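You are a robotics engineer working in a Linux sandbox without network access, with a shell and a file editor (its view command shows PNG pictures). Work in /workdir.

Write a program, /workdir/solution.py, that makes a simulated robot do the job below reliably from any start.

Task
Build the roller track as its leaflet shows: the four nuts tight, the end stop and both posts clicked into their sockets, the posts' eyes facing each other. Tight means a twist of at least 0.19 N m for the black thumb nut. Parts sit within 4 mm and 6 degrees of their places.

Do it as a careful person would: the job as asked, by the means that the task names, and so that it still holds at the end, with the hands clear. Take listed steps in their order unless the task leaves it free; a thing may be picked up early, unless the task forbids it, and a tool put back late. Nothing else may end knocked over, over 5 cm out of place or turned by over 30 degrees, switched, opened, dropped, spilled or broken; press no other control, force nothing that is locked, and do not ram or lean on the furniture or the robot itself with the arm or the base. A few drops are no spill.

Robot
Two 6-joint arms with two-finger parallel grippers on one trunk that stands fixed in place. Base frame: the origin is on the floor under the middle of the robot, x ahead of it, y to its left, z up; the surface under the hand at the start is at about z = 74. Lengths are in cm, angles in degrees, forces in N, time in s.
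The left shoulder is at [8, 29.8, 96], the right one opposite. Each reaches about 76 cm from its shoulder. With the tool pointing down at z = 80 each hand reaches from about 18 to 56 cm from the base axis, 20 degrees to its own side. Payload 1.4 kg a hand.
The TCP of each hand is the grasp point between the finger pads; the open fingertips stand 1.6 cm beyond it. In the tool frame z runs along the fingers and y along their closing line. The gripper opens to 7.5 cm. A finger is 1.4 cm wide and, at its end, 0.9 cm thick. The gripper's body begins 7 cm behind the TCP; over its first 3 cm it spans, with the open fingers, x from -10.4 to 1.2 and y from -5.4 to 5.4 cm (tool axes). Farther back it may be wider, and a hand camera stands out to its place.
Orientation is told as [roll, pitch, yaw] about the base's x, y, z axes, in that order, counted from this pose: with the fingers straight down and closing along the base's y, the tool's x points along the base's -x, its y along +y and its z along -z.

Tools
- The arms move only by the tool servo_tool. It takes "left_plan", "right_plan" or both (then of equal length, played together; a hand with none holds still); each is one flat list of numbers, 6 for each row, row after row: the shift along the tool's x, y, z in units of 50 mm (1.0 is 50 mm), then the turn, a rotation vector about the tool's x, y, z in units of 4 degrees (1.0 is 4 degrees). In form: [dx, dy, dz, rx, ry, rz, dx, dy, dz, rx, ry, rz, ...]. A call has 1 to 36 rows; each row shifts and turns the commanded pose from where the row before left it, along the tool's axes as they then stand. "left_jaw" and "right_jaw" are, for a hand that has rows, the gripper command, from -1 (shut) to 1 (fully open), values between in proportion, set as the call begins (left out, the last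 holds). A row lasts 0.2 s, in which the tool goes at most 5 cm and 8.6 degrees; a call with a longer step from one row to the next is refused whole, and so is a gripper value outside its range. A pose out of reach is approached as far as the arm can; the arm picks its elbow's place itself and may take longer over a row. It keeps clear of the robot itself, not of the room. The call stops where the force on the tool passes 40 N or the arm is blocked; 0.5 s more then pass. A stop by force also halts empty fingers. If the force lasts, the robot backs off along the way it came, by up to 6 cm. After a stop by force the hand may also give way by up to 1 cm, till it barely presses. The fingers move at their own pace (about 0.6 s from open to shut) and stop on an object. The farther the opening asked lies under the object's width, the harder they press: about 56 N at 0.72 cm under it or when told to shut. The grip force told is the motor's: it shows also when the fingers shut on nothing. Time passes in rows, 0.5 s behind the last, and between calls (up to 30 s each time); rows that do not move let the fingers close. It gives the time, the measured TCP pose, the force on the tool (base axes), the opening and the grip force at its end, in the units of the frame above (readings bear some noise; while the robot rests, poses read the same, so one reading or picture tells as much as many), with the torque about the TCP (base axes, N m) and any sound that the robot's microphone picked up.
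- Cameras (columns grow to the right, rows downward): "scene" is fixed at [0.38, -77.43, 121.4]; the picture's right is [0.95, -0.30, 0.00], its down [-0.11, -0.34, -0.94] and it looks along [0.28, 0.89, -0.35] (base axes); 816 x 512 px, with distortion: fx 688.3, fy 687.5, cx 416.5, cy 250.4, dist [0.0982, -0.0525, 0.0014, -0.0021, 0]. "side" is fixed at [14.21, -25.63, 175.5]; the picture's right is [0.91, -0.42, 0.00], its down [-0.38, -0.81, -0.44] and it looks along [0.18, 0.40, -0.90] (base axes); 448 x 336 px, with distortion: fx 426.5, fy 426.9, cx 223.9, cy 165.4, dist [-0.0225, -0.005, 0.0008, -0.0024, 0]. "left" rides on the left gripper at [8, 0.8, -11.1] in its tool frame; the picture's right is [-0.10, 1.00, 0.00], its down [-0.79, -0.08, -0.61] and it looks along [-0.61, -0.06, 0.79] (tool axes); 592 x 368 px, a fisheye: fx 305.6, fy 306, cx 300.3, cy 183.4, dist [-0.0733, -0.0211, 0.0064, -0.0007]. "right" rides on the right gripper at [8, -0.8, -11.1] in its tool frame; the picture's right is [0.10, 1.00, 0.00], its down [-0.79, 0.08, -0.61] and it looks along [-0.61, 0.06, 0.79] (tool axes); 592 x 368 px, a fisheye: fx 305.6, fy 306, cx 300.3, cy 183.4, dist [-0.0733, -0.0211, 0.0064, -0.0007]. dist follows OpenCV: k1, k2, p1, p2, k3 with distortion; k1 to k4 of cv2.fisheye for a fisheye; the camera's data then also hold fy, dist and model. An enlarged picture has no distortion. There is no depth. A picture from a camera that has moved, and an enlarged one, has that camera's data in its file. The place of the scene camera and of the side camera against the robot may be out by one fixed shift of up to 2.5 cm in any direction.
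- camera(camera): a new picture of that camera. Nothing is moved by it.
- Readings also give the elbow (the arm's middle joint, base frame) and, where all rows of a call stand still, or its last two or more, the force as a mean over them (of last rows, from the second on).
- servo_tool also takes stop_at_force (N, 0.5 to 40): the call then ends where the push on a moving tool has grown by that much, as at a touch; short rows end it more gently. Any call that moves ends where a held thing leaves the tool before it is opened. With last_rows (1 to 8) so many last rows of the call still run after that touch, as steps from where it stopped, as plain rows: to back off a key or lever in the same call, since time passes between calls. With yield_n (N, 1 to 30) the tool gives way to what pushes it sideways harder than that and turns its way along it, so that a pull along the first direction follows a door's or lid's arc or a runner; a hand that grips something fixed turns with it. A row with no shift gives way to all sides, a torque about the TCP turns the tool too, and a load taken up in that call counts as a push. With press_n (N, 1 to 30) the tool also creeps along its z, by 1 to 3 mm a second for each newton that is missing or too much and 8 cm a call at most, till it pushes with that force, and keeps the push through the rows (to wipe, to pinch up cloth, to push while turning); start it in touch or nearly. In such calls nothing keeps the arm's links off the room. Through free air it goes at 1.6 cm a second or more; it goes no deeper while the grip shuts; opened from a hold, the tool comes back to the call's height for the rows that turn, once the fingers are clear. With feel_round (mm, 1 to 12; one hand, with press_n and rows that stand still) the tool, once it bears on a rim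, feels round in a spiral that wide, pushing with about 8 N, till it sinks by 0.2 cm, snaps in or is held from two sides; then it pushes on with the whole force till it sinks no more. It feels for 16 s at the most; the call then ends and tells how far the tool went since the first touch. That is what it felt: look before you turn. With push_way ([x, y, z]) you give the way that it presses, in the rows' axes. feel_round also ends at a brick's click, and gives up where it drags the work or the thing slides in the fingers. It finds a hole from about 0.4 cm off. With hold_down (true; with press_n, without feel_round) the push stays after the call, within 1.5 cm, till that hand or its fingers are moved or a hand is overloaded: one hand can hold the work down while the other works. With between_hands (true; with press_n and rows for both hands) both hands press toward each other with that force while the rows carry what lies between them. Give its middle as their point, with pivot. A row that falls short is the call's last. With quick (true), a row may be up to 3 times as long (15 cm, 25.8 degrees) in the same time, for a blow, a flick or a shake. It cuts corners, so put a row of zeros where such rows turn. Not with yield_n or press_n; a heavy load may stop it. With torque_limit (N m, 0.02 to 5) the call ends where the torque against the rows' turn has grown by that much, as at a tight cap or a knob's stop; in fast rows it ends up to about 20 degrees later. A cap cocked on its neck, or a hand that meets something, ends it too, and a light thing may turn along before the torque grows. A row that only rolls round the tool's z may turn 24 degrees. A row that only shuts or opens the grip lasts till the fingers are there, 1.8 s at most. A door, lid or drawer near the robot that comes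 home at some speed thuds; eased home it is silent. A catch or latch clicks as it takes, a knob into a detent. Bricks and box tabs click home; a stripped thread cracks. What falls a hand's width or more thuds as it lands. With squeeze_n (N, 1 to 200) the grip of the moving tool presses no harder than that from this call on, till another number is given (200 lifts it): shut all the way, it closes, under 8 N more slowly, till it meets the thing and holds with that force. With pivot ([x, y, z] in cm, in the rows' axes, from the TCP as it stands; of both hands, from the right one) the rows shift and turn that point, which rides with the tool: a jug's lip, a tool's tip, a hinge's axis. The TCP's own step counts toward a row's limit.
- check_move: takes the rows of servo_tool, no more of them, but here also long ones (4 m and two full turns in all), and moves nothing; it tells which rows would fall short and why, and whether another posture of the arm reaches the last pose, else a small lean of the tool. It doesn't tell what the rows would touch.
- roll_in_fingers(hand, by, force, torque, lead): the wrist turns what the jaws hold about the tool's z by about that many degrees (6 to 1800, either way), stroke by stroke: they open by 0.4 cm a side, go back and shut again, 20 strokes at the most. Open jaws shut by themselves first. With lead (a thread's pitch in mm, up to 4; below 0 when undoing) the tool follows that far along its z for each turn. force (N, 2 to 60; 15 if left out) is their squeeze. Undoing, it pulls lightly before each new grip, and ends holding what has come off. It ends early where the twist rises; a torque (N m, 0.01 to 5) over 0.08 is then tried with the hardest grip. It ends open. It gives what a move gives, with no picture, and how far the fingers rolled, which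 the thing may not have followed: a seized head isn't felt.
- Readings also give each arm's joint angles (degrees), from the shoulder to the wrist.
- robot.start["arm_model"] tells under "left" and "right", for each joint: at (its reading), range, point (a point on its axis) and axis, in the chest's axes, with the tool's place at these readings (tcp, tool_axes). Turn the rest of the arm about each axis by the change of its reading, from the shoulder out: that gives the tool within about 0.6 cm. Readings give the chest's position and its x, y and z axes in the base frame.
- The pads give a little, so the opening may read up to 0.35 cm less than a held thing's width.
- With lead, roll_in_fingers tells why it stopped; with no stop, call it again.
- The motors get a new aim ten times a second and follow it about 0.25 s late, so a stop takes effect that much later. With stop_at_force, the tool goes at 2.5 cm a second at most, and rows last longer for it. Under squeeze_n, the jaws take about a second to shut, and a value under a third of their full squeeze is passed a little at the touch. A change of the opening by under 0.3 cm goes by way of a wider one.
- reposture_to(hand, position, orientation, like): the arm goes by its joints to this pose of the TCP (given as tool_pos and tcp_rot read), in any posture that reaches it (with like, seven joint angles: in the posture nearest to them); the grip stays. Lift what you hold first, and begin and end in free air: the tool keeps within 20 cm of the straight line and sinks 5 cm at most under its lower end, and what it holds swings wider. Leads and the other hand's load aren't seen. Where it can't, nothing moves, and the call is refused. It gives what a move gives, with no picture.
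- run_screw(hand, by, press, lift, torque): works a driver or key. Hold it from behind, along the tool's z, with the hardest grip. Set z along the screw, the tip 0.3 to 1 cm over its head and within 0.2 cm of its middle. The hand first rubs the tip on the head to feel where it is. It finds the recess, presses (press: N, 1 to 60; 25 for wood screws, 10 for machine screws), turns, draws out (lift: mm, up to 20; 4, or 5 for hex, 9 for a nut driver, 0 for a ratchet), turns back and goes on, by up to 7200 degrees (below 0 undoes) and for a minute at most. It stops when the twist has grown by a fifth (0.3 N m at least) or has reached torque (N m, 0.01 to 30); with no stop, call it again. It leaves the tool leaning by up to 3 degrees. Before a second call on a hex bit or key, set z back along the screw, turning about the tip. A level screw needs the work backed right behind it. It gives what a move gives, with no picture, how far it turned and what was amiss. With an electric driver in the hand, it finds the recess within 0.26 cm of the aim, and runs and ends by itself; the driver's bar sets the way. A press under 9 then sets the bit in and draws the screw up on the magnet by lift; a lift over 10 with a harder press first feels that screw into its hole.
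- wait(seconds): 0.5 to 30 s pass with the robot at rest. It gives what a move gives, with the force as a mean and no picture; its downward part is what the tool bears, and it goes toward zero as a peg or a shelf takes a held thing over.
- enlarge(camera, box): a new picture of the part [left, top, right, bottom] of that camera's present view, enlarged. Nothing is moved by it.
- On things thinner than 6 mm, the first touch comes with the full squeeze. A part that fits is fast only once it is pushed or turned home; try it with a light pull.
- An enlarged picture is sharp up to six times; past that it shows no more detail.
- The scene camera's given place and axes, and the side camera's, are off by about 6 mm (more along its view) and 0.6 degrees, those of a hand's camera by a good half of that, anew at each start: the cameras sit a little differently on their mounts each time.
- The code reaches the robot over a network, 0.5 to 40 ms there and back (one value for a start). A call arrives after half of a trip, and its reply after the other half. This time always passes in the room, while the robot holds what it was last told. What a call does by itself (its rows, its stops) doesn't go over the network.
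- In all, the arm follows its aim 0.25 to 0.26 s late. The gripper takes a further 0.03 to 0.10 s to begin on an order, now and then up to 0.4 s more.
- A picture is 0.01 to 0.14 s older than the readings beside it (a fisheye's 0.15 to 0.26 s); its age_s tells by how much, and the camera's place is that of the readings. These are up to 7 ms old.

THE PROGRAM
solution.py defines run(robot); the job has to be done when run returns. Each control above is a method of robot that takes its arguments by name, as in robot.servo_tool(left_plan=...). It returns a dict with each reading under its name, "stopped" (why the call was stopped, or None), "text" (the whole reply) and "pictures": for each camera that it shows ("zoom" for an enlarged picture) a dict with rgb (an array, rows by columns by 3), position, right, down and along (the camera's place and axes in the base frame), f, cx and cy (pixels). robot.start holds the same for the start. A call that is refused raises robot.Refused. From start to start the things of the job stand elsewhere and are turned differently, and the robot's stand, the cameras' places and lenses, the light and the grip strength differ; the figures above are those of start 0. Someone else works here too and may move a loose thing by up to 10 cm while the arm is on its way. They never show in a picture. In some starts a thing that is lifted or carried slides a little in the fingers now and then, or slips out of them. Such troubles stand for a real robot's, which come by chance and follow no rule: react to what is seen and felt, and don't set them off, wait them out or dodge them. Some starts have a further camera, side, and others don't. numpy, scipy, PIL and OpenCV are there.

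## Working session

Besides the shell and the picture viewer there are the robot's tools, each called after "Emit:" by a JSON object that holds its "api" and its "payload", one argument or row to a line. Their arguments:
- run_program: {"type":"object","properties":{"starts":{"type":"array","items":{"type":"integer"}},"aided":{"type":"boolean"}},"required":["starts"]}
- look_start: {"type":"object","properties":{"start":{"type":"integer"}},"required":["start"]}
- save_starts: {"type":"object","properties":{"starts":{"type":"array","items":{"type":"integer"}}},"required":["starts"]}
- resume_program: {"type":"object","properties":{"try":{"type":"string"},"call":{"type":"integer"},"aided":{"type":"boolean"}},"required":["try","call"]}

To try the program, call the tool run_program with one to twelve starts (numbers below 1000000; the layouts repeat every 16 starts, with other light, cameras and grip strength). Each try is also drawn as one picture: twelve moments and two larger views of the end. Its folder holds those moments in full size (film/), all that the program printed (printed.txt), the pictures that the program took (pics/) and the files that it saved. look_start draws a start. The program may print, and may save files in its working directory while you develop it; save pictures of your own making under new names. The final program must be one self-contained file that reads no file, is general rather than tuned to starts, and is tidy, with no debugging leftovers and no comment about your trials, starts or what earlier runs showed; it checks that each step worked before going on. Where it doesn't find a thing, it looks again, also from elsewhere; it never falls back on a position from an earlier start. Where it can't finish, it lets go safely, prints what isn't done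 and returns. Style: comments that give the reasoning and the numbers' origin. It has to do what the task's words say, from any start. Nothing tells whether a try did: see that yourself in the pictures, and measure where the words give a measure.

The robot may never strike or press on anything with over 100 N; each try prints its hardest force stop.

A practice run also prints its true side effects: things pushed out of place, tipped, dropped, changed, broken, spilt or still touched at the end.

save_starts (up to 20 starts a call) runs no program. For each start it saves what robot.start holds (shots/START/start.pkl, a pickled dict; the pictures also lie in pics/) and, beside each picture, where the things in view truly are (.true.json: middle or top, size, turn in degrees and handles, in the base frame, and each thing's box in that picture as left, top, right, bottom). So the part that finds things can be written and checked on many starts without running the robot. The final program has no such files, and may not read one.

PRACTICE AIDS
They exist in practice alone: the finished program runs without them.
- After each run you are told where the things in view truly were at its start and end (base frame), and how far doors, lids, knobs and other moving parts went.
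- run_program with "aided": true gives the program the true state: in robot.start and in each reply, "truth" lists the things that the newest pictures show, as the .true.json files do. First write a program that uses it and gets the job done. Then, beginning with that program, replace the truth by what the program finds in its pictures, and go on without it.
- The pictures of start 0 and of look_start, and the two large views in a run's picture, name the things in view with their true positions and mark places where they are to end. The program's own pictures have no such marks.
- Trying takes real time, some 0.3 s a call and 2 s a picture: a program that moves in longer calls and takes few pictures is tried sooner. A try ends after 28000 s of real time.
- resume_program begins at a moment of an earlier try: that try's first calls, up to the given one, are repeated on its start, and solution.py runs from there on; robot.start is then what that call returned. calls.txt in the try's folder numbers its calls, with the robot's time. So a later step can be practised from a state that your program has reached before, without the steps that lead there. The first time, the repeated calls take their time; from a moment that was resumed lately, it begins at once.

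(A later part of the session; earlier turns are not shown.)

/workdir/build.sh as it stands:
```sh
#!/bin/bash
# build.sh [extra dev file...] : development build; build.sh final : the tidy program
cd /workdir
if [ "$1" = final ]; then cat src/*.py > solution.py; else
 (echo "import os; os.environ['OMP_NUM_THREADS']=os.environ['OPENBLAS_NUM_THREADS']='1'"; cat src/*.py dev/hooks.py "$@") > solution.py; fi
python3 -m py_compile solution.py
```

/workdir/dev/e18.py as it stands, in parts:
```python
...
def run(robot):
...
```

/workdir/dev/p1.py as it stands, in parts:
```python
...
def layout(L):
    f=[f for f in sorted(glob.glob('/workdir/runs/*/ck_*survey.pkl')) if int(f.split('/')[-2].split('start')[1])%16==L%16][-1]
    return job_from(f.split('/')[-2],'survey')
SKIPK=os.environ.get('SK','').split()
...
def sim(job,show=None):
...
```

```bash
cd /workdir; cat src/80_job.py; cat dev/hooks.py; cat dev/e16.py dev/e17.py dev/e11.py; cat dev/off.py; cat dev/pall.sh dev/p1.py dev/lg.sh
```

```text
# ---------------------------------------------------------------------------------------------------------------- job

MOVES, FAILURES = 16, 5  # for one seat; drags, relays and parts in the way can take half of these moves


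class Job(Hands):
    def carry_out(self, plan):
        """Carries out a plan, unless the part turns out to lie elsewhere."""
        arm, thing = plan.arm, plan.thing
        if not plan.grasp:
            pull = apply(plan.goal, plan.hook[:3, 3]) - apply(thing.pose, plan.hook[:3, 3])
            if self.reach(plan, plan.hook, 0):
                self.rake(plan, pull)
        elif arm.held or self.reach(plan, plan.grasp.pick, plan.grasp.opening):
            if not arm.held:
                self.pick(plan)
            if plan.seat is None:
                return self.set_down(plan)
            self.insert(plan)
            self.release(arm, self.bed)
            thing.local = shift(z=THREAD * (thing.kind == "nut")) @ plan.seat
            if thing.kind in STANDING and not snapped(arm):
                raise Astray(thing, "has popped out of its socket")

    def fill(self, kind, seat):
        """Gets a part of a kind into a seat, and makes sure of it. After whatever goes wrong it takes stock and goes on."""
        plan, arm, relays, failures, self.stuck = None, self.arms[0], 0, 0, []
        for _ in range(MOVES):
            try:
                # A plate or roller stays in the hand for another try, as it would not stay put on the table.
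                if arm.held and arm.held.kind in LOOSE:
                    self.put_away(plan)
                while self.lost:
                    self.seek(self.lost[0])
                    self.lost.pop(0)
                if not self.occupant(self.bed, kind, seat):
                    if not arm.held:
                        parts = [t for t in self.things if t.kind == kind and t.holder is not self.bed]
                        plan = self.next_move(sorted(parts, key=lambda t: norm(t.middle - self.arms[0].base)), seat, relays)
                        arm = plan.arm
                        relays += plan.seat is None and plan.hook is None and plan.thing.kind == kind
                        LOG("RAKE", arm.side, plan.cost, plan.thing.middle, plan.hook[:3, 3], tilt(plan.hook), plan.goal[:2, 3], heading(inv(plan.thing.pose) @ plan.goal)) if not plan.grasp else LOG("PLAN", plan.thing.kind, arm.side, plan.cost, plan.thing.middle, plan.grasp.hold[:3, 3], "tilt %.0f" % tilt(plan.grasp.hold), plan.grasp.roll, plan.grasp.swivel, plan.goal[:2, 3] if plan.seat is None else "")
                    self.carry_out(plan)
                thing = self.occupant(self.bed, kind, seat)
                if thing:
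                    if kind == "nut":
                        arm, poses = self.stroke(thing, arm)
                        self.tighten(thing, arm, poses)
                    return self.confirm(arm, thing)
            except Trouble as trouble:
                print("Trouble:", trouble)
                LOG("TROUBLE", trouble, arm.heard)
                self.free(arm, trouble)
                CHECK(self, "trouble")
                failures += 1
                if failures == FAILURES:
                    break
        if arm.held:
            self.put_away(plan)
        raise Trouble("a %s could not be put in" % kind)

    def free(self, arm, trouble):
        """Notes what has gone astray, and takes an empty hand away from the work."""
        if isinstance(trouble, Astray) and trouble.thing not in self.lost:
            self.lost.append(trouble.thing)
        if arm.held in self.lost:
            arm.held.put(arm.held.pose, None)
            arm.held = None
        if not arm.held and arm.pose[2, 3] < TABLE + 12:
            arm.jaws(arm.width + 0.8)
            arm.back_off()

    def put_away(self, plan):
        """Stands the held part on a free spot, or else where it came from."""
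        arm, thing = plan.arm, plan.thing
        spots = self.spots(thing, SEATS[thing.kind][0]) if thing.kind in LOOSE else []
        goal = self.best_goal(arm, thing, inv(thing.local), arm.span, spots, 25)[1]
        plan.goal = plan.origin if goal is None else goal
        self.set_down(plan)

    def inspect(self):
        """Looks at the finished track once more. Returns the parts that no view shows in their seats."""
        doubtful = [thing for thing in self.things if thing.holder is self.bed]
        for yaw in (0, 70, -70):
            if doubtful:
                view = self.close_view(np.vstack([thing.bounds for thing in doubtful]), yaw, 3)
                doubtful = [thing for thing in doubtful if not self.seated(thing, view)]
        return doubtful

    def clear(self):
        for arm in self.arms:
            if not arm.held:
                self.park(arm)


def run(robot):
    job, steps = Job(robot), [(kind, seat) for kind in PARTS for seat in SEATS[kind]]
    try:
        job.survey()
        COMPARE(job); CHECK(job, "survey")
        while steps:
            job.fill(*steps[0])
            CHECK(job, "%s%d" % (steps[0][0], 16 - len(steps)))
            steps.pop(0)
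        for thing in job.inspect():
            print("The last look does not show a %s in its seat." % thing.kind)
    except (Trouble, robot.Refused) as trouble:
        print("Stopped:", trouble)
    print("Not done: " + ", ".join(kind for kind, _ in steps) if steps else "All parts are put in.")
    try:
        job.clear()
    except (Trouble, robot.Refused) as trouble:
        print("The hands are not drawn back:", trouble)

# ==== development hooks (not part of the final program) ====
import pickle as _pk, os as _os, time as _time, glob as _glob, traceback as _tb
np.set_printoptions(suppress=True,precision=2,linewidth=200,legacy='1.25')
_LOG=open('log.txt','w',buffering=1) if not globals().get('OFFLINE') else None
_NV=[0]; _SC=[]
def _clock(): return max([x.reply['clock'] for x in getattr(_SC[0],'arms',[])] or [0]) if _SC else 0
def LOG(*a):
    print('[%.1f v%d]'%(_clock(),_NV[0]-1),*[('%.2f'%x if isinstance(x,float) else x) for x in a],file=_LOG)
_START=int(_os.getcwd().split('start')[-1].split('_')[0]) if 'start' in _os.getcwd() else 0
if not globals().get('OFFLINE'):
    _vi=View.__init__
    def _vinit(self,arm,picture):
        _vi(self,arm,picture); self.index=_NV[0]; _NV[0]+=1; ts=_SC[0].things
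        _os.makedirs('views',exist_ok=True)
        _pk.dump(dict(side=arm.side,width=arm.width,pic={**picture,'rgb':None},fix=getattr(arm,'fix',np.eye(4)),other=[(a.pose,a.width,a.held and ts.index(a.held)) for a in getattr(_SC[0],'arms',[]) if a is not arm],told_mount=arm.told_mount,mount=arm.mount,offsets=arm.offsets,base=arm.base,told_base=arm.told_base,first=arm.first,errors=arm.errors,lash=arm.lash,white=arm.white,clock=arm.reply['clock'],
                      held=arm.held and (arm.held.kind,arm.held.local),hi=arm.held and ts.index(arm.held),things=[(t.kind if t.kind!='box' else 'nut',t.pose) for t in ts],holders=[ts.index(t.holder) if t.holder in ts else None for t in ts]),open('views/%d.pkl'%self.index,'wb'))
    View.__init__=_vinit
    _an=Arm.note; _AF=open('arm.txt','w',buffering=1)
    def _anote(self,reply):
        _an(self,reply)
        if hasattr(self,'aim'): print(reply['clock'],int(self.side=='left'),int(bool(reply.get('stopped'))),*np.r_[joints(self.aim),self.read,self.force,self.torque,self.width].round(3),file=_AF)
    Arm.note=_anote
    _si=Scene.__init__
    def _sinit(self,*a): _SC.append(self); self.things=[]; _si(self,*a)
    Scene.__init__=_sinit
def CHECK(job,name):
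    "pickles the job's state for resume_program"
    robot=job.arms[0].robot; pics=[a.reply.get('pictures') for a in job.arms]
    class P(_pk.Pickler):
        def persistent_id(s,o):
            if o is robot: return 'robot'
            if isinstance(o,View) or o is not None and any(o is p for p in pics): return 'none'
            if isinstance(o,type) and globals().get(o.__name__) is o: return o.__name__
    with open('ck_%.2f_%s.pkl'%(_clock(),name.replace(' ','-')),'wb') as f: P(f).dump(job)
    LOG('CHECK',name,'cpu %.0f'%_time.process_time())
def RESTORE(cls,robot,f=None):
    if f is None:
        fs=_glob.glob('/workdir/tmp/ck/%d_*.pkl'%_START); t=lambda f: float(f.split('_')[-1][:-4]); f=min(fs,key=lambda f:abs(t(f)-robot.start['clock'])); LOG('restored',f,robot.start['clock'])
    class U(_pk.Unpickler):
        def persistent_load(s,k): return robot if k=='robot' else None if k=='none' else globals().get(k,cls)
    job=U(open(f,'rb')).load(); job.__class__=cls; _SC[:]=[job]
    if not hasattr(job,'area'):
        for t in job.things: t.solid=SOLIDS[t.kind]
        for a in job.arms: a.span=0; a.fix=np.eye(4)
        job.missed=[]; job.stuck=[]; job.mark_off(job.clutter)
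    for t in job.things:
        if t.kind not in ('box',): t.solid=SOLIDS[t.kind]
        if t.kind=='stand': job.stand=t
    for a in job.arms: a.miss=getattr(a,'miss',np.zeros(6))
    if not hasattr(job,'lost'): job.lost=[]
    return job
def COMPARE(job):
    T=_pk.load(open('/workdir/tmp/truth.pkl','rb'))[_START%16]; o=''
    for t in job.things:
        c=[(norm(t.middle[:2]-m[:2]),(heading(t.pose)-y+180)%360-180) for n,m,y in T if t.kind in n.replace('reflector post','reflector')]
        if c: d,a=min(c); o+=' %s %.1f'%(t.kind[:3],d)+(' (%.0f)'%a if t.kind in POSTS else '')
    LOG('vs truth',o)
def SKIP(cls,robot):
    "takes the survey of this start from an earlier try"
    f=sorted(_glob.glob('/workdir/runs/*_start%d/ck_*_survey.pkl'%_START))[-1]; job=RESTORE(cls,robot,f)
    for a in job.arms: a.fix=np.eye(4); a.read=None; a.lash=np.zeros(6); a.note(robot.start); a.restart()
    return job
def HOOK(*a): pass
def HOOK(what,job,arm,path,tight):
    if not tight or _START not in (32,35): return
    q0=arm.goal.copy(); d=(path[1]-path[0])/5
    for i in range(1,25):
        arm.play([q0+d*i],2); LOG('  OVER',(q0+d*i)[5]-path[0][5],arm.q[5]-path[0][5],arm.torque,arm.width,arm.heard,arm.reply['stopped'])
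        if 'crack' in arm.heard: break
def run(robot):
    try:
        job=SKIP(Job,robot)
        todo=(("rail",0),("nut",0)) if _START in (32,35) else (("rail",0),("rail",1),("stop",0),("reflector",0),("sender",0))
        for kind,k in todo:
            if _clock()>520: break
            try:
                job.fill(kind,SEATS[kind][k]); CHECK(job,'%s%d'%(kind,k))
            except Trouble:
                LOG('FAILED',kind,k,_tb.format_exc())
                if any(a.held for a in job.arms): return
        LOG('INSPECT',[t.kind for t in job.inspect()])
    except Exception: LOG(_tb.format_exc())
_run=run
def run(robot):
    try: _run(robot)
    except Exception: LOG(_tb.format_exc()); print('CRASH',_tb.format_exc()[-300:])
def run(robot):
    try:
        if robot.start['clock']>1: job=RESTORE(Job,robot)
        else: job=Job(robot); job.survey(); COMPARE(job); CHECK(job,'survey')
        for kind in PARTS:
            for k,seat in enumerate(SEATS[kind]):
                if any(t.holder is job.bed and t.kind==kind and norm(t.local[:3,3]-seat[:3,3])<1.5 for t in job.things): continue
                if kind=='nut' and not any(t.holder is job.bed and t.kind=='rail' and t.local[1,3]*seat[1,3]>0 for t in job.things): continue
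                if kind=='roller' and sum(t.holder is job.bed and t.kind=='plate' for t in job.things)<2: continue
                try: job.fill(kind,seat); CHECK(job,'%s%d'%(kind,k))
                except (Trouble,KeyError,IndexError):
                    LOG('FAILED',kind,k,_tb.format_exc())
                    if any(a.held for a in job.arms): return
        for a in job.arms: job.park(a)
    except Exception: LOG(_tb.format_exc())
import os; os.environ['OMP_NUM_THREADS']=os.environ['OPENBLAS_NUM_THREADS']='1'
import pickle,glob,time,sys,numpy as np,cv2
from show import tile,gam
OFFLINE=True
exec(compile(''.join(open(f).read() for f in sorted(glob.glob('/workdir/src/*.py'))),'src','exec'))
np.set_printoptions(suppress=True,precision=2,linewidth=200)
LOG=print
START=pickle.load(open('/workdir/shots/0/start.pkl','rb')); TRUTH=pickle.load(open('/workdir/tmp/truth.pkl','rb'))
class _R: start=START
def rundir(r): return glob.glob(f'/workdir/runs/{r}*')[0]
def load(r,idx=None,arms=None):
    d=rundir(r); fs=sorted(glob.glob(d+'/pics/*_zoom.png'),key=lambda f:int(os.path.basename(f).split('_')[0])); ms=sorted(int(os.path.basename(f)[:-4]) for f in glob.glob(d+'/views/*.pkl')); out=[]
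    for i,f in zip(ms,fs[-len(ms):] if len(fs)>len(ms) else fs):
        if idx is not None and i not in idx: continue
        m=pickle.load(open(f'{d}/views/{i}.pkl','rb'))
        a=Arm(_R,m['side']) if arms is None else arms.setdefault(m['side'],Arm(_R,m['side']))
        for k in('told_mount','mount','offsets','base','width'): setattr(a,k,m[k])
        a.lash=m.get('lash',np.zeros(6)); a.white=m.get('white'); a.told_base=m.get('told_base',m['base']); a.first=m.get('first',a.first); a.errors=m.get('errors',a.errors)
        v=View(a,{**m['pic'],'rgb':np.ascontiguousarray(cv2.imread(f)[:,:,::-1])}); v.meta=m; v.index=i
        v.things=[Thing(k,p) for k,p in m['things']]; out.append(v)
        for t,h in zip(v.things,m.get('holders',[])):
            if h is not None: t.put(t.pose,v.things[h])
        a.read=v.read; a.lash=np.zeros(6); a.fix=m.get('fix',np.eye(4))
        for M,w,h in m.get('other',[]):
            if h is not None:
                v.fix=a.fix; v.beside=gripper(M,w,SOLID_FINGERS)+[(CAMERA,M)]
                f=Fit([v.things[0]]+[t for t in v.things if t.holder is v.things[0]],[v],(1.5,1.5,1.5,.8,.8,.8),(1,.5,.2,.08),v.things); v.fix=inv(f.move)@v.fix
        if m.get('hi') is not None: a.held=v.things[m['hi']]; a.held.put(v.tool@m['held'][1],a)
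    return out
def draw(v,items=(),scale=1,g=0.8,label=None):
    im=cv2.resize(gam(v.rgb[:,:,::-1],g),None,fx=scale,fy=scale,interpolation=cv2.INTER_CUBIC if scale>1 else cv2.INTER_AREA)
    for t in items:
        m=Match(v,[t],np.eye(4),0.05,[x for x in items if x is not t])
        if not len(m.P): continue
        w=m.hits(np.eye(4))
        for p,k in zip(m.px,w): cv2.circle(im,tuple(np.round(((p+.5)*scale-.5)*8).astype(int)),7,(0,255,0) if k>0.3 else (255,0,255),-1,cv2.LINE_AA,3)
    cv2.putText(im,label or str(v.index),(3,14),0,.5,(0,0,255),1,cv2.LINE_AA); return im
def job_from(run,name,cls=None):
    g=dict(globals()); g['OFFLINE']=True; exec(open('/workdir/dev/hooks.py').read(),g)
    return g['RESTORE'](cls or globals().get('Job',Hands),None,sorted(glob.glob(rundir(run)+'/ck_*_%s.pkl'%name))[-1])
cd /workdir/dev; (python3 p1.py 32 33 34 35 36 37 38 39 > ../tmp/a.txt 2>&1 &  python3 p1.py 40 41 42 43 44 45 46 47 > ../tmp/b.txt 2>&1; wait); cat ../tmp/a.txt ../tmp/b.txt
from off import *
def layout(L):
    f=[f for f in sorted(glob.glob('/workdir/runs/*/ck_*survey.pkl')) if int(f.split('/')[-2].split('start')[1])%16==L%16][-1]
    return job_from(f.split('/')[-2],'survey')
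SKIPK=os.environ.get('SK','').split()
def pitch(g): return np.degrees(np.arctan2(g.hold[2,0],-g.hold[2,2]))
def sim(job,show=None):
  o=''
  for kind in PARTS:
    if kind in SKIPK:
        for t,s in zip([t for t in job.things if t.kind==kind],SEATS[kind]): t.local,t.holder=s,job.bed
        continue
    o+=' '+kind[:3].upper()
    for seat in SEATS[kind]:
      relays=0; job.stuck=[]
      for i in range(8):
        ts=sorted([t for t in job.things if t.kind==kind and t.holder is not job.bed],key=lambda t:norm(t.middle-job.arms[0].base))
        t0=time.time()
        try: p=job.next_move(ts,seat,relays)
        except Trouble: o+=' NONE'+str(ts[0].middle[:2].round()); show and show(job,None,kind); break
        show and show(job,p,kind)
        g=p.grasp; o+=' '+('' if p.thing.kind==kind and len(ts)<2 or p.seat is not None else p.thing.kind[:3]+':')+'%s%.1f'%(p.arm.side[0],p.cost)+('{%.0fs}'%(time.time()-t0) if time.time()-t0>12 else '')
        if not g: o+='RAKE(%.0f l%.0f a%.0f)'%(p.hook[0,3],tilt(p.hook),heading(inv(p.thing.pose)@p.goal)); p.thing.local=p.goal; continue
        H=g.hold; o+='(o%.0f p%.0f r%d s%d)'%(abs(H[0,3]),pitch(g),g.roll,g.swivel) if p.cost>3.6 or abs(g.roll)>8 else ''
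        if p.seat is not None:
            p.thing.local,p.thing.holder=p.seat,job.bed
            if kind=='nut':
                a,P=job.stroke(p.thing,p.arm); o+='/%s%d'%(a.side[0],len(P)) if len(P)<24 else ''
            break
        relays+=p.thing.kind==kind; p.thing.local,p.thing.holder=p.goal,None; o+='>[%.0f,%.0f]'%tuple(p.goal[:2,3])
  return o
if __name__=='__main__':
 for L in map(int,sys.argv[1:]):
  t0=time.time(); o=sim(layout(L)); print(L,'%.0fs'%(time.time()-t0),o,flush=True)
#!/bin/bash
grep -hE '^\[|Error|Trouble|line ' /workdir/runs/$1*/log.txt | grep -v calib | sed -E 's/ +/ /g; s/\[ /[/g; s/ \]/]/g; s/([ [-])0\./\1./g' | cut -c1-${2:-170}
```

```bash
cd /workdir; ./build.sh dev/e17.py; time bash dev/pall.sh
```

```text
Still running in the background as job /tmp/bash_jobs.1000/8c46f6bcdb94 (pid 4061).
```

```bash
cd /workdir; cat tmp/ed.py; cat dev/w.py; for s in 48 50 52 53 54 55 56 57 59; do echo == $s; grep -hE "TROUBLE|Stopped|CRASH|Error" runs/028_start$s/log.txt | cut -c1-150 | head -12; done
```

```text
def sub(f,a,b,n=1):
    f=f if '/' in f else __import__('glob').glob('/workdir/src/%s*'%f)[0]
    s=open(f).read(); assert s.count(a)>=1,(f,a); open(f,'w').write(s.replace(a,b,n))
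def cut(f,a,b,new):
    "replaces from a up to (not including) b"
    f=f if '/' in f else __import__('glob').glob('/workdir/src/%s*'%f)[0]
    s=open(f).read(); i=s.index(a); j=s.index(b,i) if b else len(s); open(f,'w').write(s[:i]+new+s[j:])
from off import *
# w.py run:idx ... : views from several runs, with things as known at that time
a=sys.argv[1:]; sc=.66; bare='-b' in a; a=[x for x in a if x!='-b']
if '-s' in a: i=a.index('-s'); sc=float(a[i+1]); del a[i:i+2]
ims=[]
for x in a:
    r,i=x.split(':'); r=r.replace('/','_start')
    for v in load(r,list(map(int,i.split(',')))): ims.append(draw(v,[] if bare else v.things,sc,label='%s %d'%(r[-2:],v.index)))
tile(ims,2 if len(ims)<5 else 3 if len(ims)<10 else 4)
== 48
[576.8 v116] TROUBLE the rail does not show where it was 
[1402.9 v159] TROUBLE the nut is not rightly between the fingers, which shut to 0.0 cm 
[1454.1 v163] TROUBLE the nut is not rightly between the fingers, which shut to 0.0 cm 
[1824.7 v178] TROUBLE the nut is not rightly between the fingers, which shut to 0.0 cm 
[1891.8 v182] TROUBLE the nut is not rightly between the fingers, which shut to 0.0 cm thud
[2122.5 v209] TROUBLE not found: nut thud
[2351.7 v238] TROUBLE not found: nut thud
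[2637.5 v272] TROUBLE the nut does not show where it was thud
== 50
[2074.8 v216] TROUBLE the stop does not go in 
[2541.8 v279] TROUBLE the stop does not go in 
[3018.6 v338] TROUBLE the stop does not go in 
[3370.3 v385] TROUBLE the stop does not go in 
[3839.6 v448] TROUBLE the stop does not go in 
== 52
[1700.9 v174] TROUBLE the nut slipped out of the fingers 
[1750.4 v178] TROUBLE the nut is not rightly between the fingers, which shut to 1.3 cm 
[1803.8 v182] TROUBLE the nut is not rightly between the fingers, which shut to 1.2 cm 
[2391.3 v204] TROUBLE the nut does not get tight 
[2778.0 v205] TROUBLE the nut does not get tight 
== 53
[528.6 v108] TROUBLE the rail slipped out of the fingers 
[1196.7 v183] TROUBLE the rail does not go in 
[3015.9 v307] TROUBLE the stop does not go in 
[3531.7 v366] TROUBLE the stop does not go in 
[4024.9 v425] TROUBLE the stop does not go in 
[4504.4 v486] TROUBLE the stop does not go in 
[4966.9 v545] TROUBLE the stop does not go in 
== 54
[637.3 v120] TROUBLE the rail does not show where it was 
[1626.5 v209] TROUBLE the nut slipped out of the fingers 
[2098.8 v221] TROUBLE the nut does not get tight 
[2488.0 v222] TROUBLE the nut does not get tight 
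[2859.7 v223] TROUBLE the nut does not get tight 
[3239.2 v224] TROUBLE the nut does not get tight 
== 55
[303.9 v55] TROUBLE the roller is not rightly between the fingers, which shut to 0.0 cm 
[442.9 v81] TROUBLE the roller cannot be brought to its seat from where it seems to be 
[487.7 v83] TROUBLE the roller cannot be brought to its seat from where it seems to be 
[524.5 v85] TROUBLE the roller cannot be brought to its seat from where it seems to be 
[561.4 v87] TROUBLE the roller cannot be brought to its seat from where it seems to be 
[598.2 v89] TROUBLE the roller cannot be brought to its seat from where it seems to be 
== 56
[456.5 v105] TROUBLE the roller does not go in 
[675.5 v161] TROUBLE the roller does not go in 
[874.2 v215] TROUBLE the roller does not go in 
[1080.2 v269] TROUBLE the roller does not go in 
[1270.3 v325] TROUBLE the roller does not go in 
== 57
[712.0 v147] TROUBLE the nut is not on its stud 
[956.0 v171] TROUBLE not found: nut 
[1177.7 v194] TROUBLE not found: nut 
[2483.3 v276] TROUBLE the nut does not show where it was 
[2679.4 v300] TROUBLE the nut cannot be brought to its seat from where it seems to be 
[2867.3 v321] TROUBLE the nut cannot be brought to its seat from where it seems to be 
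[3037.1 v340] TROUBLE the nut cannot be brought to its seat from where it seems to be 
[3185.8 v356] TROUBLE the nut cannot be brought to its seat from where it seems to be 
== 59
[2452.0 v252] TROUBLE the stop does not go in 
[2974.2 v313] TROUBLE the stop does not go in 
[2980.7 v313] TROUBLE the stop slipped out of the fingers 
[2990.9 v315] TROUBLE the stop cannot be brought to its seat from where it seems to be 
[3006.1 v317] TROUBLE the stop cannot be brought to its seat from where it seems to be 
```

```bash
cd /workdir; cat tmp/a.txt tmp/b.txt; nproc; uptime
```

```text
32 109s  PLA l0.0 l0.0 ROL l2.0 l3.0 l3.0 l3.0 l1.8 RAI l2.7 r2.3>[29,-3] l2.1 NUT l1.6{13s} l0.8 l2.7 l5.5{49s}(o0 p-0 r-6 s0) STO l2.5 REF l0.4 SEN l0.8
33 128s  PLA l0.5 l4.5(o2 p12 r-10 s0) ROL l2.1 l4.0(o0 p-18 r0 s0) l3.9(o0 p-12 r5 s0) l4.0(o0 p-18 r0 s0) l3.8(o0 p-18 r-5 s0) RAI rai:r4.8(o10 p-0 r12 s0)>[40,-5] l3.4 r4.4{19s}RAKE(-9 l34 a-12) r3.5>[40,-3] l2.9 NUT l0.0 l2.0 sto:r3.3{34s}>[48,2] nut:r2.6{21s}>[41,10] l0.0 r1.0>[41,10] l0.0 STO l2.1 REF l2.2>[47,10] l0.2 SEN l2.5
34 39s  PLA l0.0 l0.0 ROL l2.0 l3.2 l3.0 l3.0 l1.8 RAI l2.0 l2.2 NUT l0.2 l0.1 l0.8 l1.2 STO l1.6 REF l0.0 SEN l0.9
35 181s  PLA l0.0 l0.4 ROL l2.6 l3.0 l3.0 l3.0 l3.4 RAI l1.6 r1.2>[46,2] l0.9 NUT l1.6 l0.9{22s} l3.3{65s} l6.3{40s}(o0 p12 r6 s0) STO l1.5 REF l0.0 SEN l0.4
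36 83s  PLA l1.6 l5.1(o0 p-0 r-15 s0) ROL l2.3 l3.3 l3.1 l3.7(o0 p-6 r-5 s0) l4.6(o0 p-6 r-10 s0) RAI rai:l5.4(o10 p-34 r8 s0)>[42,-2] l2.1 l5.7{14s}RAKE(9 l48 a18) l3.5>[42,-2] l2.1 NUT l0.0 l1.9 l1.3 r2.2{16s}>[35,10] l0.0 STO l1.5 REF l2.4 SEN l2.9
40 180s  PLA l0.0 l0.0 ROL ref:l0.6{33s}>[41,6] rol:r3.6{28s}>[32,3] l2.6 l4.2(o0 p6 r0 s0) sen:l1.3{27s}>[53,16] l3.2 l3.5 l3.4{29s}>[34,2] l1.9 RAI l1.1 l2.5 NUT l0.1 l0.1 l0.1 r0.2>[41,-6] l0.3 STO l2.1>[34,-12] l1.5 REF l0.0 SEN l0.4
41 67s  PLA l0.0 l0.5 ROL l2.0 l3.9{16s}(o0 p-12 r-5 s0) r3.7{14s}(o0 p-12 r0 s0) r3.6 r2.9 RAI r3.0 r4.8(o0 p-12 r-12 s0) NUT l0.6 l1.3 l1.3 r2.3 STO r3.8(o0 p-12 r0 s15) REF r3.0 SEN r0.6
42 167s  PLA l0.0 l0.5 ROL l2.0 l3.0 l3.0 l3.2 l3.0 RAI rai:l3.1>[34,-9] l2.0 l3.6RAKE(9 l34 a18) l2.3>[35,-7] l1.9 NUT l0.0{14s} r1.4{21s} l3.2{53s} ref:l1.1{26s}>[47,36] l1.7 STO r1.5 REF l0.0 SEN r0.7>[47,0] l0.2
43 107s  PLA l0.4 l2.8(o2 p-12 r10 s0) ROL l2.0 l3.6{13s}(o0 p-6 r-5 s0) r3.2 r3.2 r3.6(o0 p-6 r-5 s0) RAI sto:r0.7{15s}>[44,-16] r3.0 r3.1RAKE(-9 l26 a-33) r1.3 NUT r0.4 r0.0 nut:r3.0{12s}>[32,-4] l2.0 sen:r1.8{20s}>[44,-9] r2.3 STO r1.7 REF l2.3 SEN r0.8
2
 20:20:29 up  4:01,  0 users,  load average: 2.00, 1.77, 1.05
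```

```bash
cd /workdir; sleep 200; tail -n 3 tmp/a.txt; tail -n 4 tmp/b.txt; cat dev/prof.py
```

```text
36 83s  PLA l1.6 l5.1(o0 p-0 r-15 s0) ROL l2.3 l3.3 l3.1 l3.7(o0 p-6 r-5 s0) l4.6(o0 p-6 r-10 s0) RAI rai:l5.4(o10 p-34 r8 s0)>[42,-2] l2.1 l5.7{14s}RAKE(9 l48 a18) l3.5>[42,-2] l2.1 NUT l0.0 l1.9 l1.3 r2.2{16s}>[35,10] l0.0 STO l1.5 REF l2.4 SEN l2.9
37 104s  PLA l0.5 l4.3(o5 p6 r-10 s0) ROL l2.0 l3.0 l3.4 l3.6(o0 p-12 r0 s0) l3.1 RAI rai:l2.0>[39,-3] l2.1 l16.7{12s}RAKE(-3 l48 a-12) ref:r3.3{14s}>[48,8] l9.1RAKE(13 l26 a0) l5.4{16s}RAKE(9 l34 a12) l4.9(o6 p18 r-8 s0) NUT l0.3 l0.0 l0.9 r1.2>[38,15] l0.0 STO l1.8 REF l0.4 SEN l2.9
38 94s  PLA l0.0 l0.5 ROL l2.0 l3.4{13s} l3.5{16s} r3.8(o0 p-0 r0 s0) l3.6(o0 p-0 r5 s0) RAI rai:r2.5>[29,-11] l1.9 r2.4>[28,-13] l2.0 NUT l0.0 r0.4 nut:r3.0{25s}>[40,-6] l0.1 r2.5 STO r1.5 REF r1.2>[40,-6] l0.0 SEN r0.9
44 116s  PLA l0.2 l0.4 ROL l3.0 l3.0{13s} l3.2 r3.3 r4.0(o0 p-0 r-5 s0) RAI r3.0 r3.3>[28,-13] l2.0 NUT l0.2 l1.7 nut:r3.0{27s}>[44,12] l0.1 r2.5{23s}>[44,4] l0.4 STO r1.5 REF l1.3 SEN r1.0
45 78s  PLA l0.0 l0.0 ROL l3.0 l4.1{21s}(o0 p-0 r0 s0) l4.5{18s}(o0 p-0 r5 s0) l4.8(o0 p6 r5 s0) l5.7(o0 p-0 r15 s0) RAI r1.2 r2.5 NUT r0.3 l1.5 r2.0 r2.2 STO r1.5 REF r1.1>[46,-3] l0.6 SEN l2.0
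46 84s  PLA l0.5 l2.3(o0 p-0 r10 s0) ROL l2.0 l4.0{13s}(o0 p-18 r0 s0) l4.3(o0 p-18 r0 s0) l4.4(o0 p-18 r0 s0) l4.0(o0 p-34 r0 s0) RAI l5.2(o6 p18 r-8 s0) l7.0RAKE(9 l34 a12) l5.6(o7 p-42 r0 s0) NUT l0.7 l1.1 l2.2 l3.8{14s}(o1 p-42 r6 s0) STO l3.0 REF l2.2 SEN l2.5>[50,3] l0.7
47 68s  PLA l0.0 l0.0 ROL l2.0 l3.0{13s} l3.4{13s} r3.2 r3.7(o0 p-0 r-5 s0) RAI rai:r3.6>[31,-11] l1.9 r2.2 NUT l0.0 r0.0/r23 l2.1 r4.2{15s}(o0 p-18 r0 s0)>[44,4] l0.1 STO r1.7 REF l2.9 SEN l1.6
from off import *
import cProfile,pstats
LOG=lambda *a:None
V=load('028_start53',[260,261])
v=V[0]; print([x.meta['side'] for x in V], v.rgb.shape, len(v.things))
T=v.things; bed=T[0]; G=[bed]+[t for t in T if t.holder is bed]
def f():
    t=time.time(); a=Fit(G,[v],(.25,.25,.15,.17,.17,.6),(0.3,.15,.08),T); print('bed',time.time()-t,a.score,a.count,a.x)
    t=time.time(); a=Fit(G,[V[1]],(1.5,1.5,.4,.8,.8,.8),(0.5,.2,.08),T); print('watch',time.time()-t,a.score,a.count,a.x)
    h=v.arm.held
    starts = [(x, 0, z, 0, pitch, 0) for x, z in ((0, 0), (0, 0.45), (0.4, 0.2), (-0.4, 0.2)) for pitch in (0, -2.5, 2.5)]
    t=time.time(); a=best_fit([h], V, (0.4, 0.04, 0.3, 0.3, 3, 0.3), starts, T, v.tool, 0.3); print('grip',time.time()-t,a.score,a.count,a.x)
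f()
cProfile.run('f()','/tmp/p'); pstats.Stats('/tmp/p').sort_stats('tottime').print_stats(14)
```

```bash
cd /workdir/dev; cat ../tmp/a.txt | tail -1; cat > prof2.py <<'E'
from p1 import *
import cProfile,pstats
j=layout(35)
import p1
p1.SKIPK[:]=['plate','roller','rail','stop','reflector','sender']
cProfile.run('print(sim(j))','/tmp/p'); pstats.Stats('/tmp/p').sort_stats('cumtime').print_stats(28)
E
python3 prof2.py | cut -c1-150
```

```text
38 94s  PLA l0.0 l0.5 ROL l2.0 l3.4{13s} l3.5{16s} r3.8(o0 p-0 r0 s0) l3.6(o0 p-0 r5 s0) RAI rai:r2.5>[29,-11] l1.9 r2.4>[28,-13] l2.0 NUT l0.0 r0.4 nut:r3.0{25s}>[40,-6] l0.1 r2.5 STO r1.5 REF r1.2>[40,-6] l0.0 SEN r0.9
 NUT l1.6 l0.9{23s} nut:r2.7{68s}>[42,-3] l0.0{18s} l6.3{39s}(o0 p12 r6 s0)
Mon Dec 21 20:27:47 2026    /tmp/p

         35908379 function calls (35714295 primitive calls) in 163.456 seconds

   Ordered by: cumulative time
   List reduced from 147 to 28 due to restriction <28>

   ncalls  tottime  percall  cumtime  percall filename:lineno(function)
        1    0.000    0.000  163.456  163.456 {built-in method builtins.exec}
        1    0.000    0.000  163.456  163.456 <string>:1(<module>)
        1    0.001    0.001  163.456  163.456 /workdir/dev/p1.py:7(sim)
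        5    0.001    0.000  160.507   32.101 src:1531(next_move)
        5    0.001    0.000  160.495   32.099 src:1512(plan)
       12    0.370    0.031  138.951   11.579 src:1457(cheapest)
     3011    1.857    0.001  134.656    0.045 src:1444(best_goal)
    24910    1.368    0.000  117.401    0.005 src:1409(crowding)
   119563   34.476    0.000  110.421    0.001 src:1315(clearance)
    94653    0.752    0.000  105.832    0.001 src:1387(tightness)
   116371    0.421    0.000   37.202    0.000 src:1400(strain)
   160765    2.215    0.000   36.687    0.000 src:840(margin)
   196105   11.488    0.000   29.661    0.000 src:790(joints)
   160765    2.043    0.000   28.108    0.000 src:837(inverse)
  2042169   25.931    0.000   26.954    0.000 src:80(apply)
        3    0.116    0.039   21.534    7.178 src:1484(spots)
  2810666   21.430    0.000   21.430    0.000 {method 'reduce' of 'numpy.ufunc' objects}
   913346   11.024    0.000   17.231    0.000 src:74(inv)
     6035    0.211    0.000   16.329    0.003 src:1428(room)
   926182    1.244    0.000   10.215    0.000 {method 'all' of 'numpy.ndarray' objects}
  1192872    1.346    0.000    9.286    0.000 {method 'min' of 'numpy.ndarray' objects}
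   149734    3.327    0.000    7.123    0.000 src:166(gap)
   487402    0.684    0.000    5.917    0.000 {method 'max' of 'numpy.ndarray' objects}
```

```bash
cd /workdir; tail -1 tmp/a.txt; for s in 48 49 50 51 52 53 54 57 58 59; do echo == $s; dev/lg.sh 028_start$s 200 | awk '/PLAN nut/{p=1} /PLAN (stop|rail|refl)/{p=0} p&&/(peck|deeper|stroke)/' | cut -c1-110; done
```

```text
39 166s  PLA l0.0 l0.0 ROL l5.8(o0 p-0 r-5 s0) l4.9{16s}(o0 p6 r-5 s0) l4.7{15s}(o0 p-0 r-5 s0) l3.8(o0 p-0 r0 s0) l7.0(o0 p-0 r-15 s0) RAI rai:r0.9>[26,-9] l2.1 r2.7>[26,-9] l2.1 NUT l0.4{19s} r0.0{20s} l2.0 sto:r1.6{48s}>[41,-15] l0.4 STO r1.5 REF l1.3 SEN l0.0
== 48
[811.5 v144] peck 0 0 [.01 -.03 .6 .02 -.06 .54] [-3.7 1.8 6.1] 
[826.3 v144] stroke left 24 .00
[1126.6 v155] peck 0 0 [-.04 -.07 .63 -.04 -.07 .78] [-3.1 1.7 6.9] 
[1140.5 v155] deeper [.37 .2] [-2.3 -.7 16.7]
[1143.8 v155] stroke left 24 .00
[1544.2 v174] peck 0 0 [-.06 -.11 .54 -.04 -.11 .64] [-6. -2.7 4.5] 
[1559.3 v174] stroke left 24 .00
== 49
[976.4 v163] peck 0 0 [.02 -.12 1.17 .02 -.12 1.09] [. -3.3 11.7] 
[1004.6 v167] peck 0 0 [-.15 .05 .73 -.15 .05 .67] [.7 -.3 3.5] 
[1016.4 v167] stroke left 24 .00
[1287.7 v178] peck 0 0 [.16 -.12 1.14 .15 -.12 1.03] [-1.9 .6 13.9] 
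[1311.8 v182] peck 0 0 [.06 -.08 1.14 .02 -.07 1.02] [-1.7 1.3 14.6] 
[1333.5 v186] peck 0 0 [-.2 -.04 .72 -.19 -.05 .65] [-4.3 1.2 4.7] 
[1347.0 v186] stroke left 24 .00
[1740.3 v207] peck 0 0 [.08 .07 .7 .08 .07 .71] [-1.5 -.9 4.9] 
[1753.3 v207] stroke left 24 .00
[2072.3 v223] peck 0 0 [.04 .04 .66 .05 .03 .65] [-1.9 -.1 2.8] 
[2086.5 v223] stroke left 24 .00
== 50
[662.7 v138] peck 0 0 [.08 -.02 .5 .06 -.02 .61] [-3.5 .4 1.1] 
[675.2 v138] stroke left 24 .00
[948.9 v149] peck 0 0 [.07 -.02 .74 .07 -.03 .66] [-3.3 4.4 8.3] 
[959.4 v149] deeper [.27 .35] [-.9 3.8 18.3]
[962.7 v149] stroke left 24 .00
[1237.8 v160] peck 0 0 [.14 .03 .67 .16 .01 .66] [-3.6 -1. 3.8] 
[1250.4 v160] stroke left 24 .00
[1538.8 v171] peck 0 0 [.12 -.01 .82 .12 -. .72] [-1.7 -.2 3.7] 
[1550.4 v171] deeper [.19 .32] [1.4 2.9 10.4]
[1553.4 v171] stroke left 24 .00
== 51
[1377.5 v244] peck 0 0 [.1 .01 .63 .1 . .56] [-2.6 -2.2 3.9] 
[1388.7 v244] stroke left 24 .00
[1681.5 v255] peck 0 0 [.14 -.02 .64 .12 . .65] [-2.9 -1.5 .3] 
[1692.9 v255] stroke left 24 .00
[1988.0 v266] peck 0 0 [-.01 .06 .67 -.01 .08 .74] [-3. 1. 7.3] 
[1997.4 v266] deeper [.36 .25] [-1.6 5.4 16.1]
[2000.4 v266] stroke left 24 .00
[2335.0 v277] peck 0 0 [-.06 -.04 .74 -.05 -.03 .84] [-3.3 1.1 6.6] 
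[2346.3 v277] deeper [.26 .14] [.8 2.5 14.9]
[2359.2 v281] peck 0 0 [-.09 -.03 .68 -.12 -.05 .83] [-2.4 -.7 1.8] 
[2370.5 v281] deeper [.36 .2] [-3.9 . 10.5]
[2373.8 v281] stroke left 24 .00
== 52
[810.4 v147] peck 0 0 [-.03 -. .6 -.03 -.02 .57] [2. -.3 2.] 
[824.1 v147] stroke left 24 .00
[1115.5 v158] peck 0 0 [-.06 -.03 .62 -.04 -.05 .68] [-.8 .7 2.8] 
[1129.4 v158] stroke left 24 .00
[1413.4 v169] peck 0 0 [-.02 -.06 .62 -.02 -.06 .57] [-3.5 -1.1 2.4] 
[1428.0 v169] stroke left 24 .00
[1987.0 v203] peck 0 0 [.02 -.04 .47 .02 -.04 .45] [-1.2 -.9 -.1] 
[2000.9 v203] stroke left 24 .00
[2394.6 v204] stroke left 24 .00
== 53
[1348.9 v206] peck 0 0 [.11 -.14 .99 .1 -.15 .98] [-2.4 .6 6.4] 
[1377.5 v210] peck 0 0 [-.08 .01 .6 -.08 .02 .61] [-3.5 .6 2.1] 
[1391.0 v210] stroke left 24 .00
[1658.6 v221] peck 0 0 [-.06 .04 .68 -.06 .05 .74] [-3.3 .9 2.1] 
[1671.9 v221] stroke left 24 .00
[1947.1 v232] peck 0 0 [-.1 .06 .72 -.1 .06 .75] [-1.2 . .9] 
[1960.5 v232] deeper [.41 .39] [-1.8 -.1 4.2]
[1964.4 v232] stroke left 24 .00
[2282.4 v248] peck 0 0 [. .02 .61 . .03 .59] [-1.8 -2.4 -.1] 
[2294.1 v248] stroke left 24 .00
== 54
[961.4 v176] peck 0 0 [-.03 .01 .91 -.04 -. .85] [-2.4 .4 4.9] 
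[972.0 v176] deeper [.09 .15] [.5 -.9 12.1]
[985.2 v180] peck 0 0 [.01 .1 .88 .02 .11 .85] [-1.5 1.8 .6] 
[997.5 v180] deeper [.2 .23] [-1.3 -.2 4.3]
[1012.9 v184] peck 0 0 [-.12 -.04 .89 -.12 -.04 .86] [-2. 2.2 5.] 
[1023.7 v184] deeper [.16 .21] [-1. 1.1 10.5]
[1041.5 v188] peck 1 0 [-.19 -.07 .93 -.2 -.12 .94] [-2.6 2.4 2.7] 
[1068.3 v192] peck 1 180 [.21 .03 .55 .2 . .52] [.2 .7 2.5] 
[1083.2 v192] stroke left 24 .00
[1351.3 v204] peck 0 0 [.06 -.01 .62 .06 -.01 .62] [-1.8 -2.1 1.7] 
[1357.2 v204] stroke right 24 .00
[1704.3 v220] peck 0 0 [-.02 -.11 .47 -. -.13 .35] [-1.5 .5 -.6] 
[1720.0 v220] stroke left 24 .00
[2102.1 v221] stroke left 24 .00
[2491.3 v222] stroke left 24 .00
[2862.7 v223] stroke left 24 .00
== 57
[689.3 v146] peck 0 0 [-.13 .14 .79 -.13 .14 .78] [-2. -1.9 1.3] 
[693.2 v146] deeper [.25 .26] [1.6 2.4 10.5]
[697.5 v146] stroke right 24 .00
[1402.3 v222] peck 0 0 [.08 -.04 .62 .08 -.04 .57] [-2.6 -.1 1.5] 
[1408.2 v222] stroke left 24 6.00
[1691.0 v233] peck 0 0 [-. .04 .72 . .04 .72] [-1. -1. .3] 
[1702.7 v233] deeper [.39 .4] [.7 -.4 5.9]
[1705.7 v233] stroke right 24 .00
[2006.9 v244] peck 0 0 [.01 . .99 .01 -. .96] [-3.4 -3.8 2.] 
[2033.6 v248] peck 0 0 [-.03 -.06 1.03 -.04 -.09 1.01] [-3.5 -5.4 3.8] 
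[2056.6 v252] peck 0 0 [-.08 .1 1.05 -.08 .11 1.03] [-3.4 -3.5 -.2] 
[2080.8 v256] peck 1 0 [.18 .04 1.02 .18 .05 .98] [-2.4 -3. .3] 
[2107.8 v260] peck 1 180 [-.26 .06 1.04 -.26 .05 1.04] [-2. -2.5 4.5] 
[2137.5 v264] peck 1 60 [.13 .23 1.06 .13 .24 1.04] [-2.6 -3.4 .] 
[2165.6 v268] peck 1 240 [-.06 -.16 .86 -.05 -.15 .81] [-1.5 -2.8 2.4] 
[2177.9 v268] deeper [.4 .48] [-4.6 -8.2 6.1]
[2181.1 v268] stroke left 24 .00
== 58
[837.9 v153] peck 0 0 [-.13 -.03 .94 -.13 -.02 .99] [-1.7 1.4 4.3] 
[862.0 v157] peck 0 0 [.07 -.07 .55 .07 -.06 .64] [-1.9 1.3 .2] 
[874.7 v157] stroke left 24 .00
[1165.9 v168] peck 0 0 [.07 .01 .63 .08 .02 .6] [-3.7 .3 2.9] 
[1179.0 v168] stroke left 24 .00
[1481.5 v179] peck 0 0 [-.03 .03 1.23 -.04 .05 1.23] [-2.3 3.9 16.3] 
[1505.0 v183] peck 0 0 [.07 .02 1.25 .05 .04 1.29] [-2. 2.5 15.3] 
[1530.8 v187] peck 0 0 [-.13 .12 1.26 -.14 .14 1.28] [-1.9 2.9 14.7] 
[1557.1 v191] peck 1 0 [.41 . .88 .42 -.02 .9] [-3.9 -.1 6.5] 
[1568.6 v191] deeper [.12 .1] [.1 2.7 14.4]
[1584.8 v195] peck 1 180 [-.16 .06 1.27 -.18 .11 1.27] [-.5 4.2 16.1] 
[1607.4 v199] peck 1 60 [.12 .18 1.24 .13 .15 1.23] [-.7 3.4 16.1] 
[1640.0 v203] peck 1 240 [-.03 -.12 1.25 -.05 -.08 1.27] [-1.6 3. 14.6] 
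[1672.8 v207] peck 1 120 [-.06 .02 1.29 -.06 .02 1.27] [-1.5 5.1 18.3] 
[1693.5 v211] peck 1 300 [-.03 -.22 1.29 -.04 -.19 1.31] [-1.8 2.3 12.3] 
[1788.5 v222] peck 0 0 [.01 -.13 1.05 . -.11 1.06] [-.1 2.5 12.7] 
[1807.3 v226] peck 0 0 [-.05 -.08 1.06 -.06 -.05 1.07] [-1.7 1.5 10.1] 
[1831.3 v230] peck 0 0 [-.05 .11 1.1 -.05 .1 1.06] [-1.4 2.9 12.7] 
[1853.9 v234] peck 1 0 [-.09 .28 1.23 -.09 .27 1.24] [-1.6 -.6 -.9] 
[1875.5 v238] peck 1 180 [-.12 -.02 1.09 -.14 .01 1.09] [-2.3 1.3 11.9] 
[1897.3 v242] peck 1 60 [.28 .03 .7 .29 -.01 .7] [-3. -1.2 2.5] 
[1907.0 v242] stroke left 24 .00
[2242.7 v260] peck 0 0 [-.08 . .8 -.09 -.01 .82] [-1.7 -2.1 6.] 
[2252.3 v260] deeper [.22 .21] [-1.1 -4.4 14.5]
[2268.1 v264] peck 0 0 [-.06 .02 .8 -.09 -.02 .82] [-.1 -1. 8.1] 
[2276.1 v264] deeper [.19 .17] [1.6 -4.9 15.3]
[2293.2 v268] peck 0 0 [-.08 -.01 .79 -.06 .01 .81] [-1.7 -1.7 7.7] 
[2303.8 v268] deeper [.22 .21] [-1.1 -5.2 14.4]
[2321.6 v272] peck 1 0 [-.06 -.02 .71 -.04 -. .76] [-1.5 -1.8 6.3] 
[2330.9 v272] deeper [.3 .25] [-1. -4.3 13.9]
[2334.1 v272] stroke left 24 .00
== 59
[706.4 v145] peck 0 0 [-.14 .12 .92 -.14 .11 .91] [-.5 -.8 3.] 
[710.0 v145] deeper [.37 .39] [-.3 -.8 2.5]
[713.2 v145] stroke right 24 .00
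[991.8 v156] peck 0 0 [.07 .03 .68 .08 .04 .63] [-2.3 -1.5 2.3] 
[1006.4 v156] stroke right 24 .00
[1345.3 v172] peck 0 0 [.07 -.01 .58 .08 -. .58] [-4.9 1.6 .9] 
[1351.8 v172] stroke left 24 .00
[1667.7 v183] peck 0 0 [-.13 .08 1.14 -.12 .08 1.14] [-2.4 -4.3 4.1] 
[1699.8 v187] peck 0 0 [.22 -.02 1.01 .21 -.02 1.04] [-2.5 -6.2 5.9] 
[1732.9 v191] peck 0 0 [-.17 .02 1.14 -.17 .02 1.15] [-.8 -1.2 8.8] 
[1765.2 v195] peck 1 0 [.35 -.04 .87 .34 -.04 .89] [-.9 -1.8 .9] 
[1777.9 v195] deeper [.29 .28] [-3.7 -5.3 3.5]
[1781.1 v195] stroke left 24 .00
```

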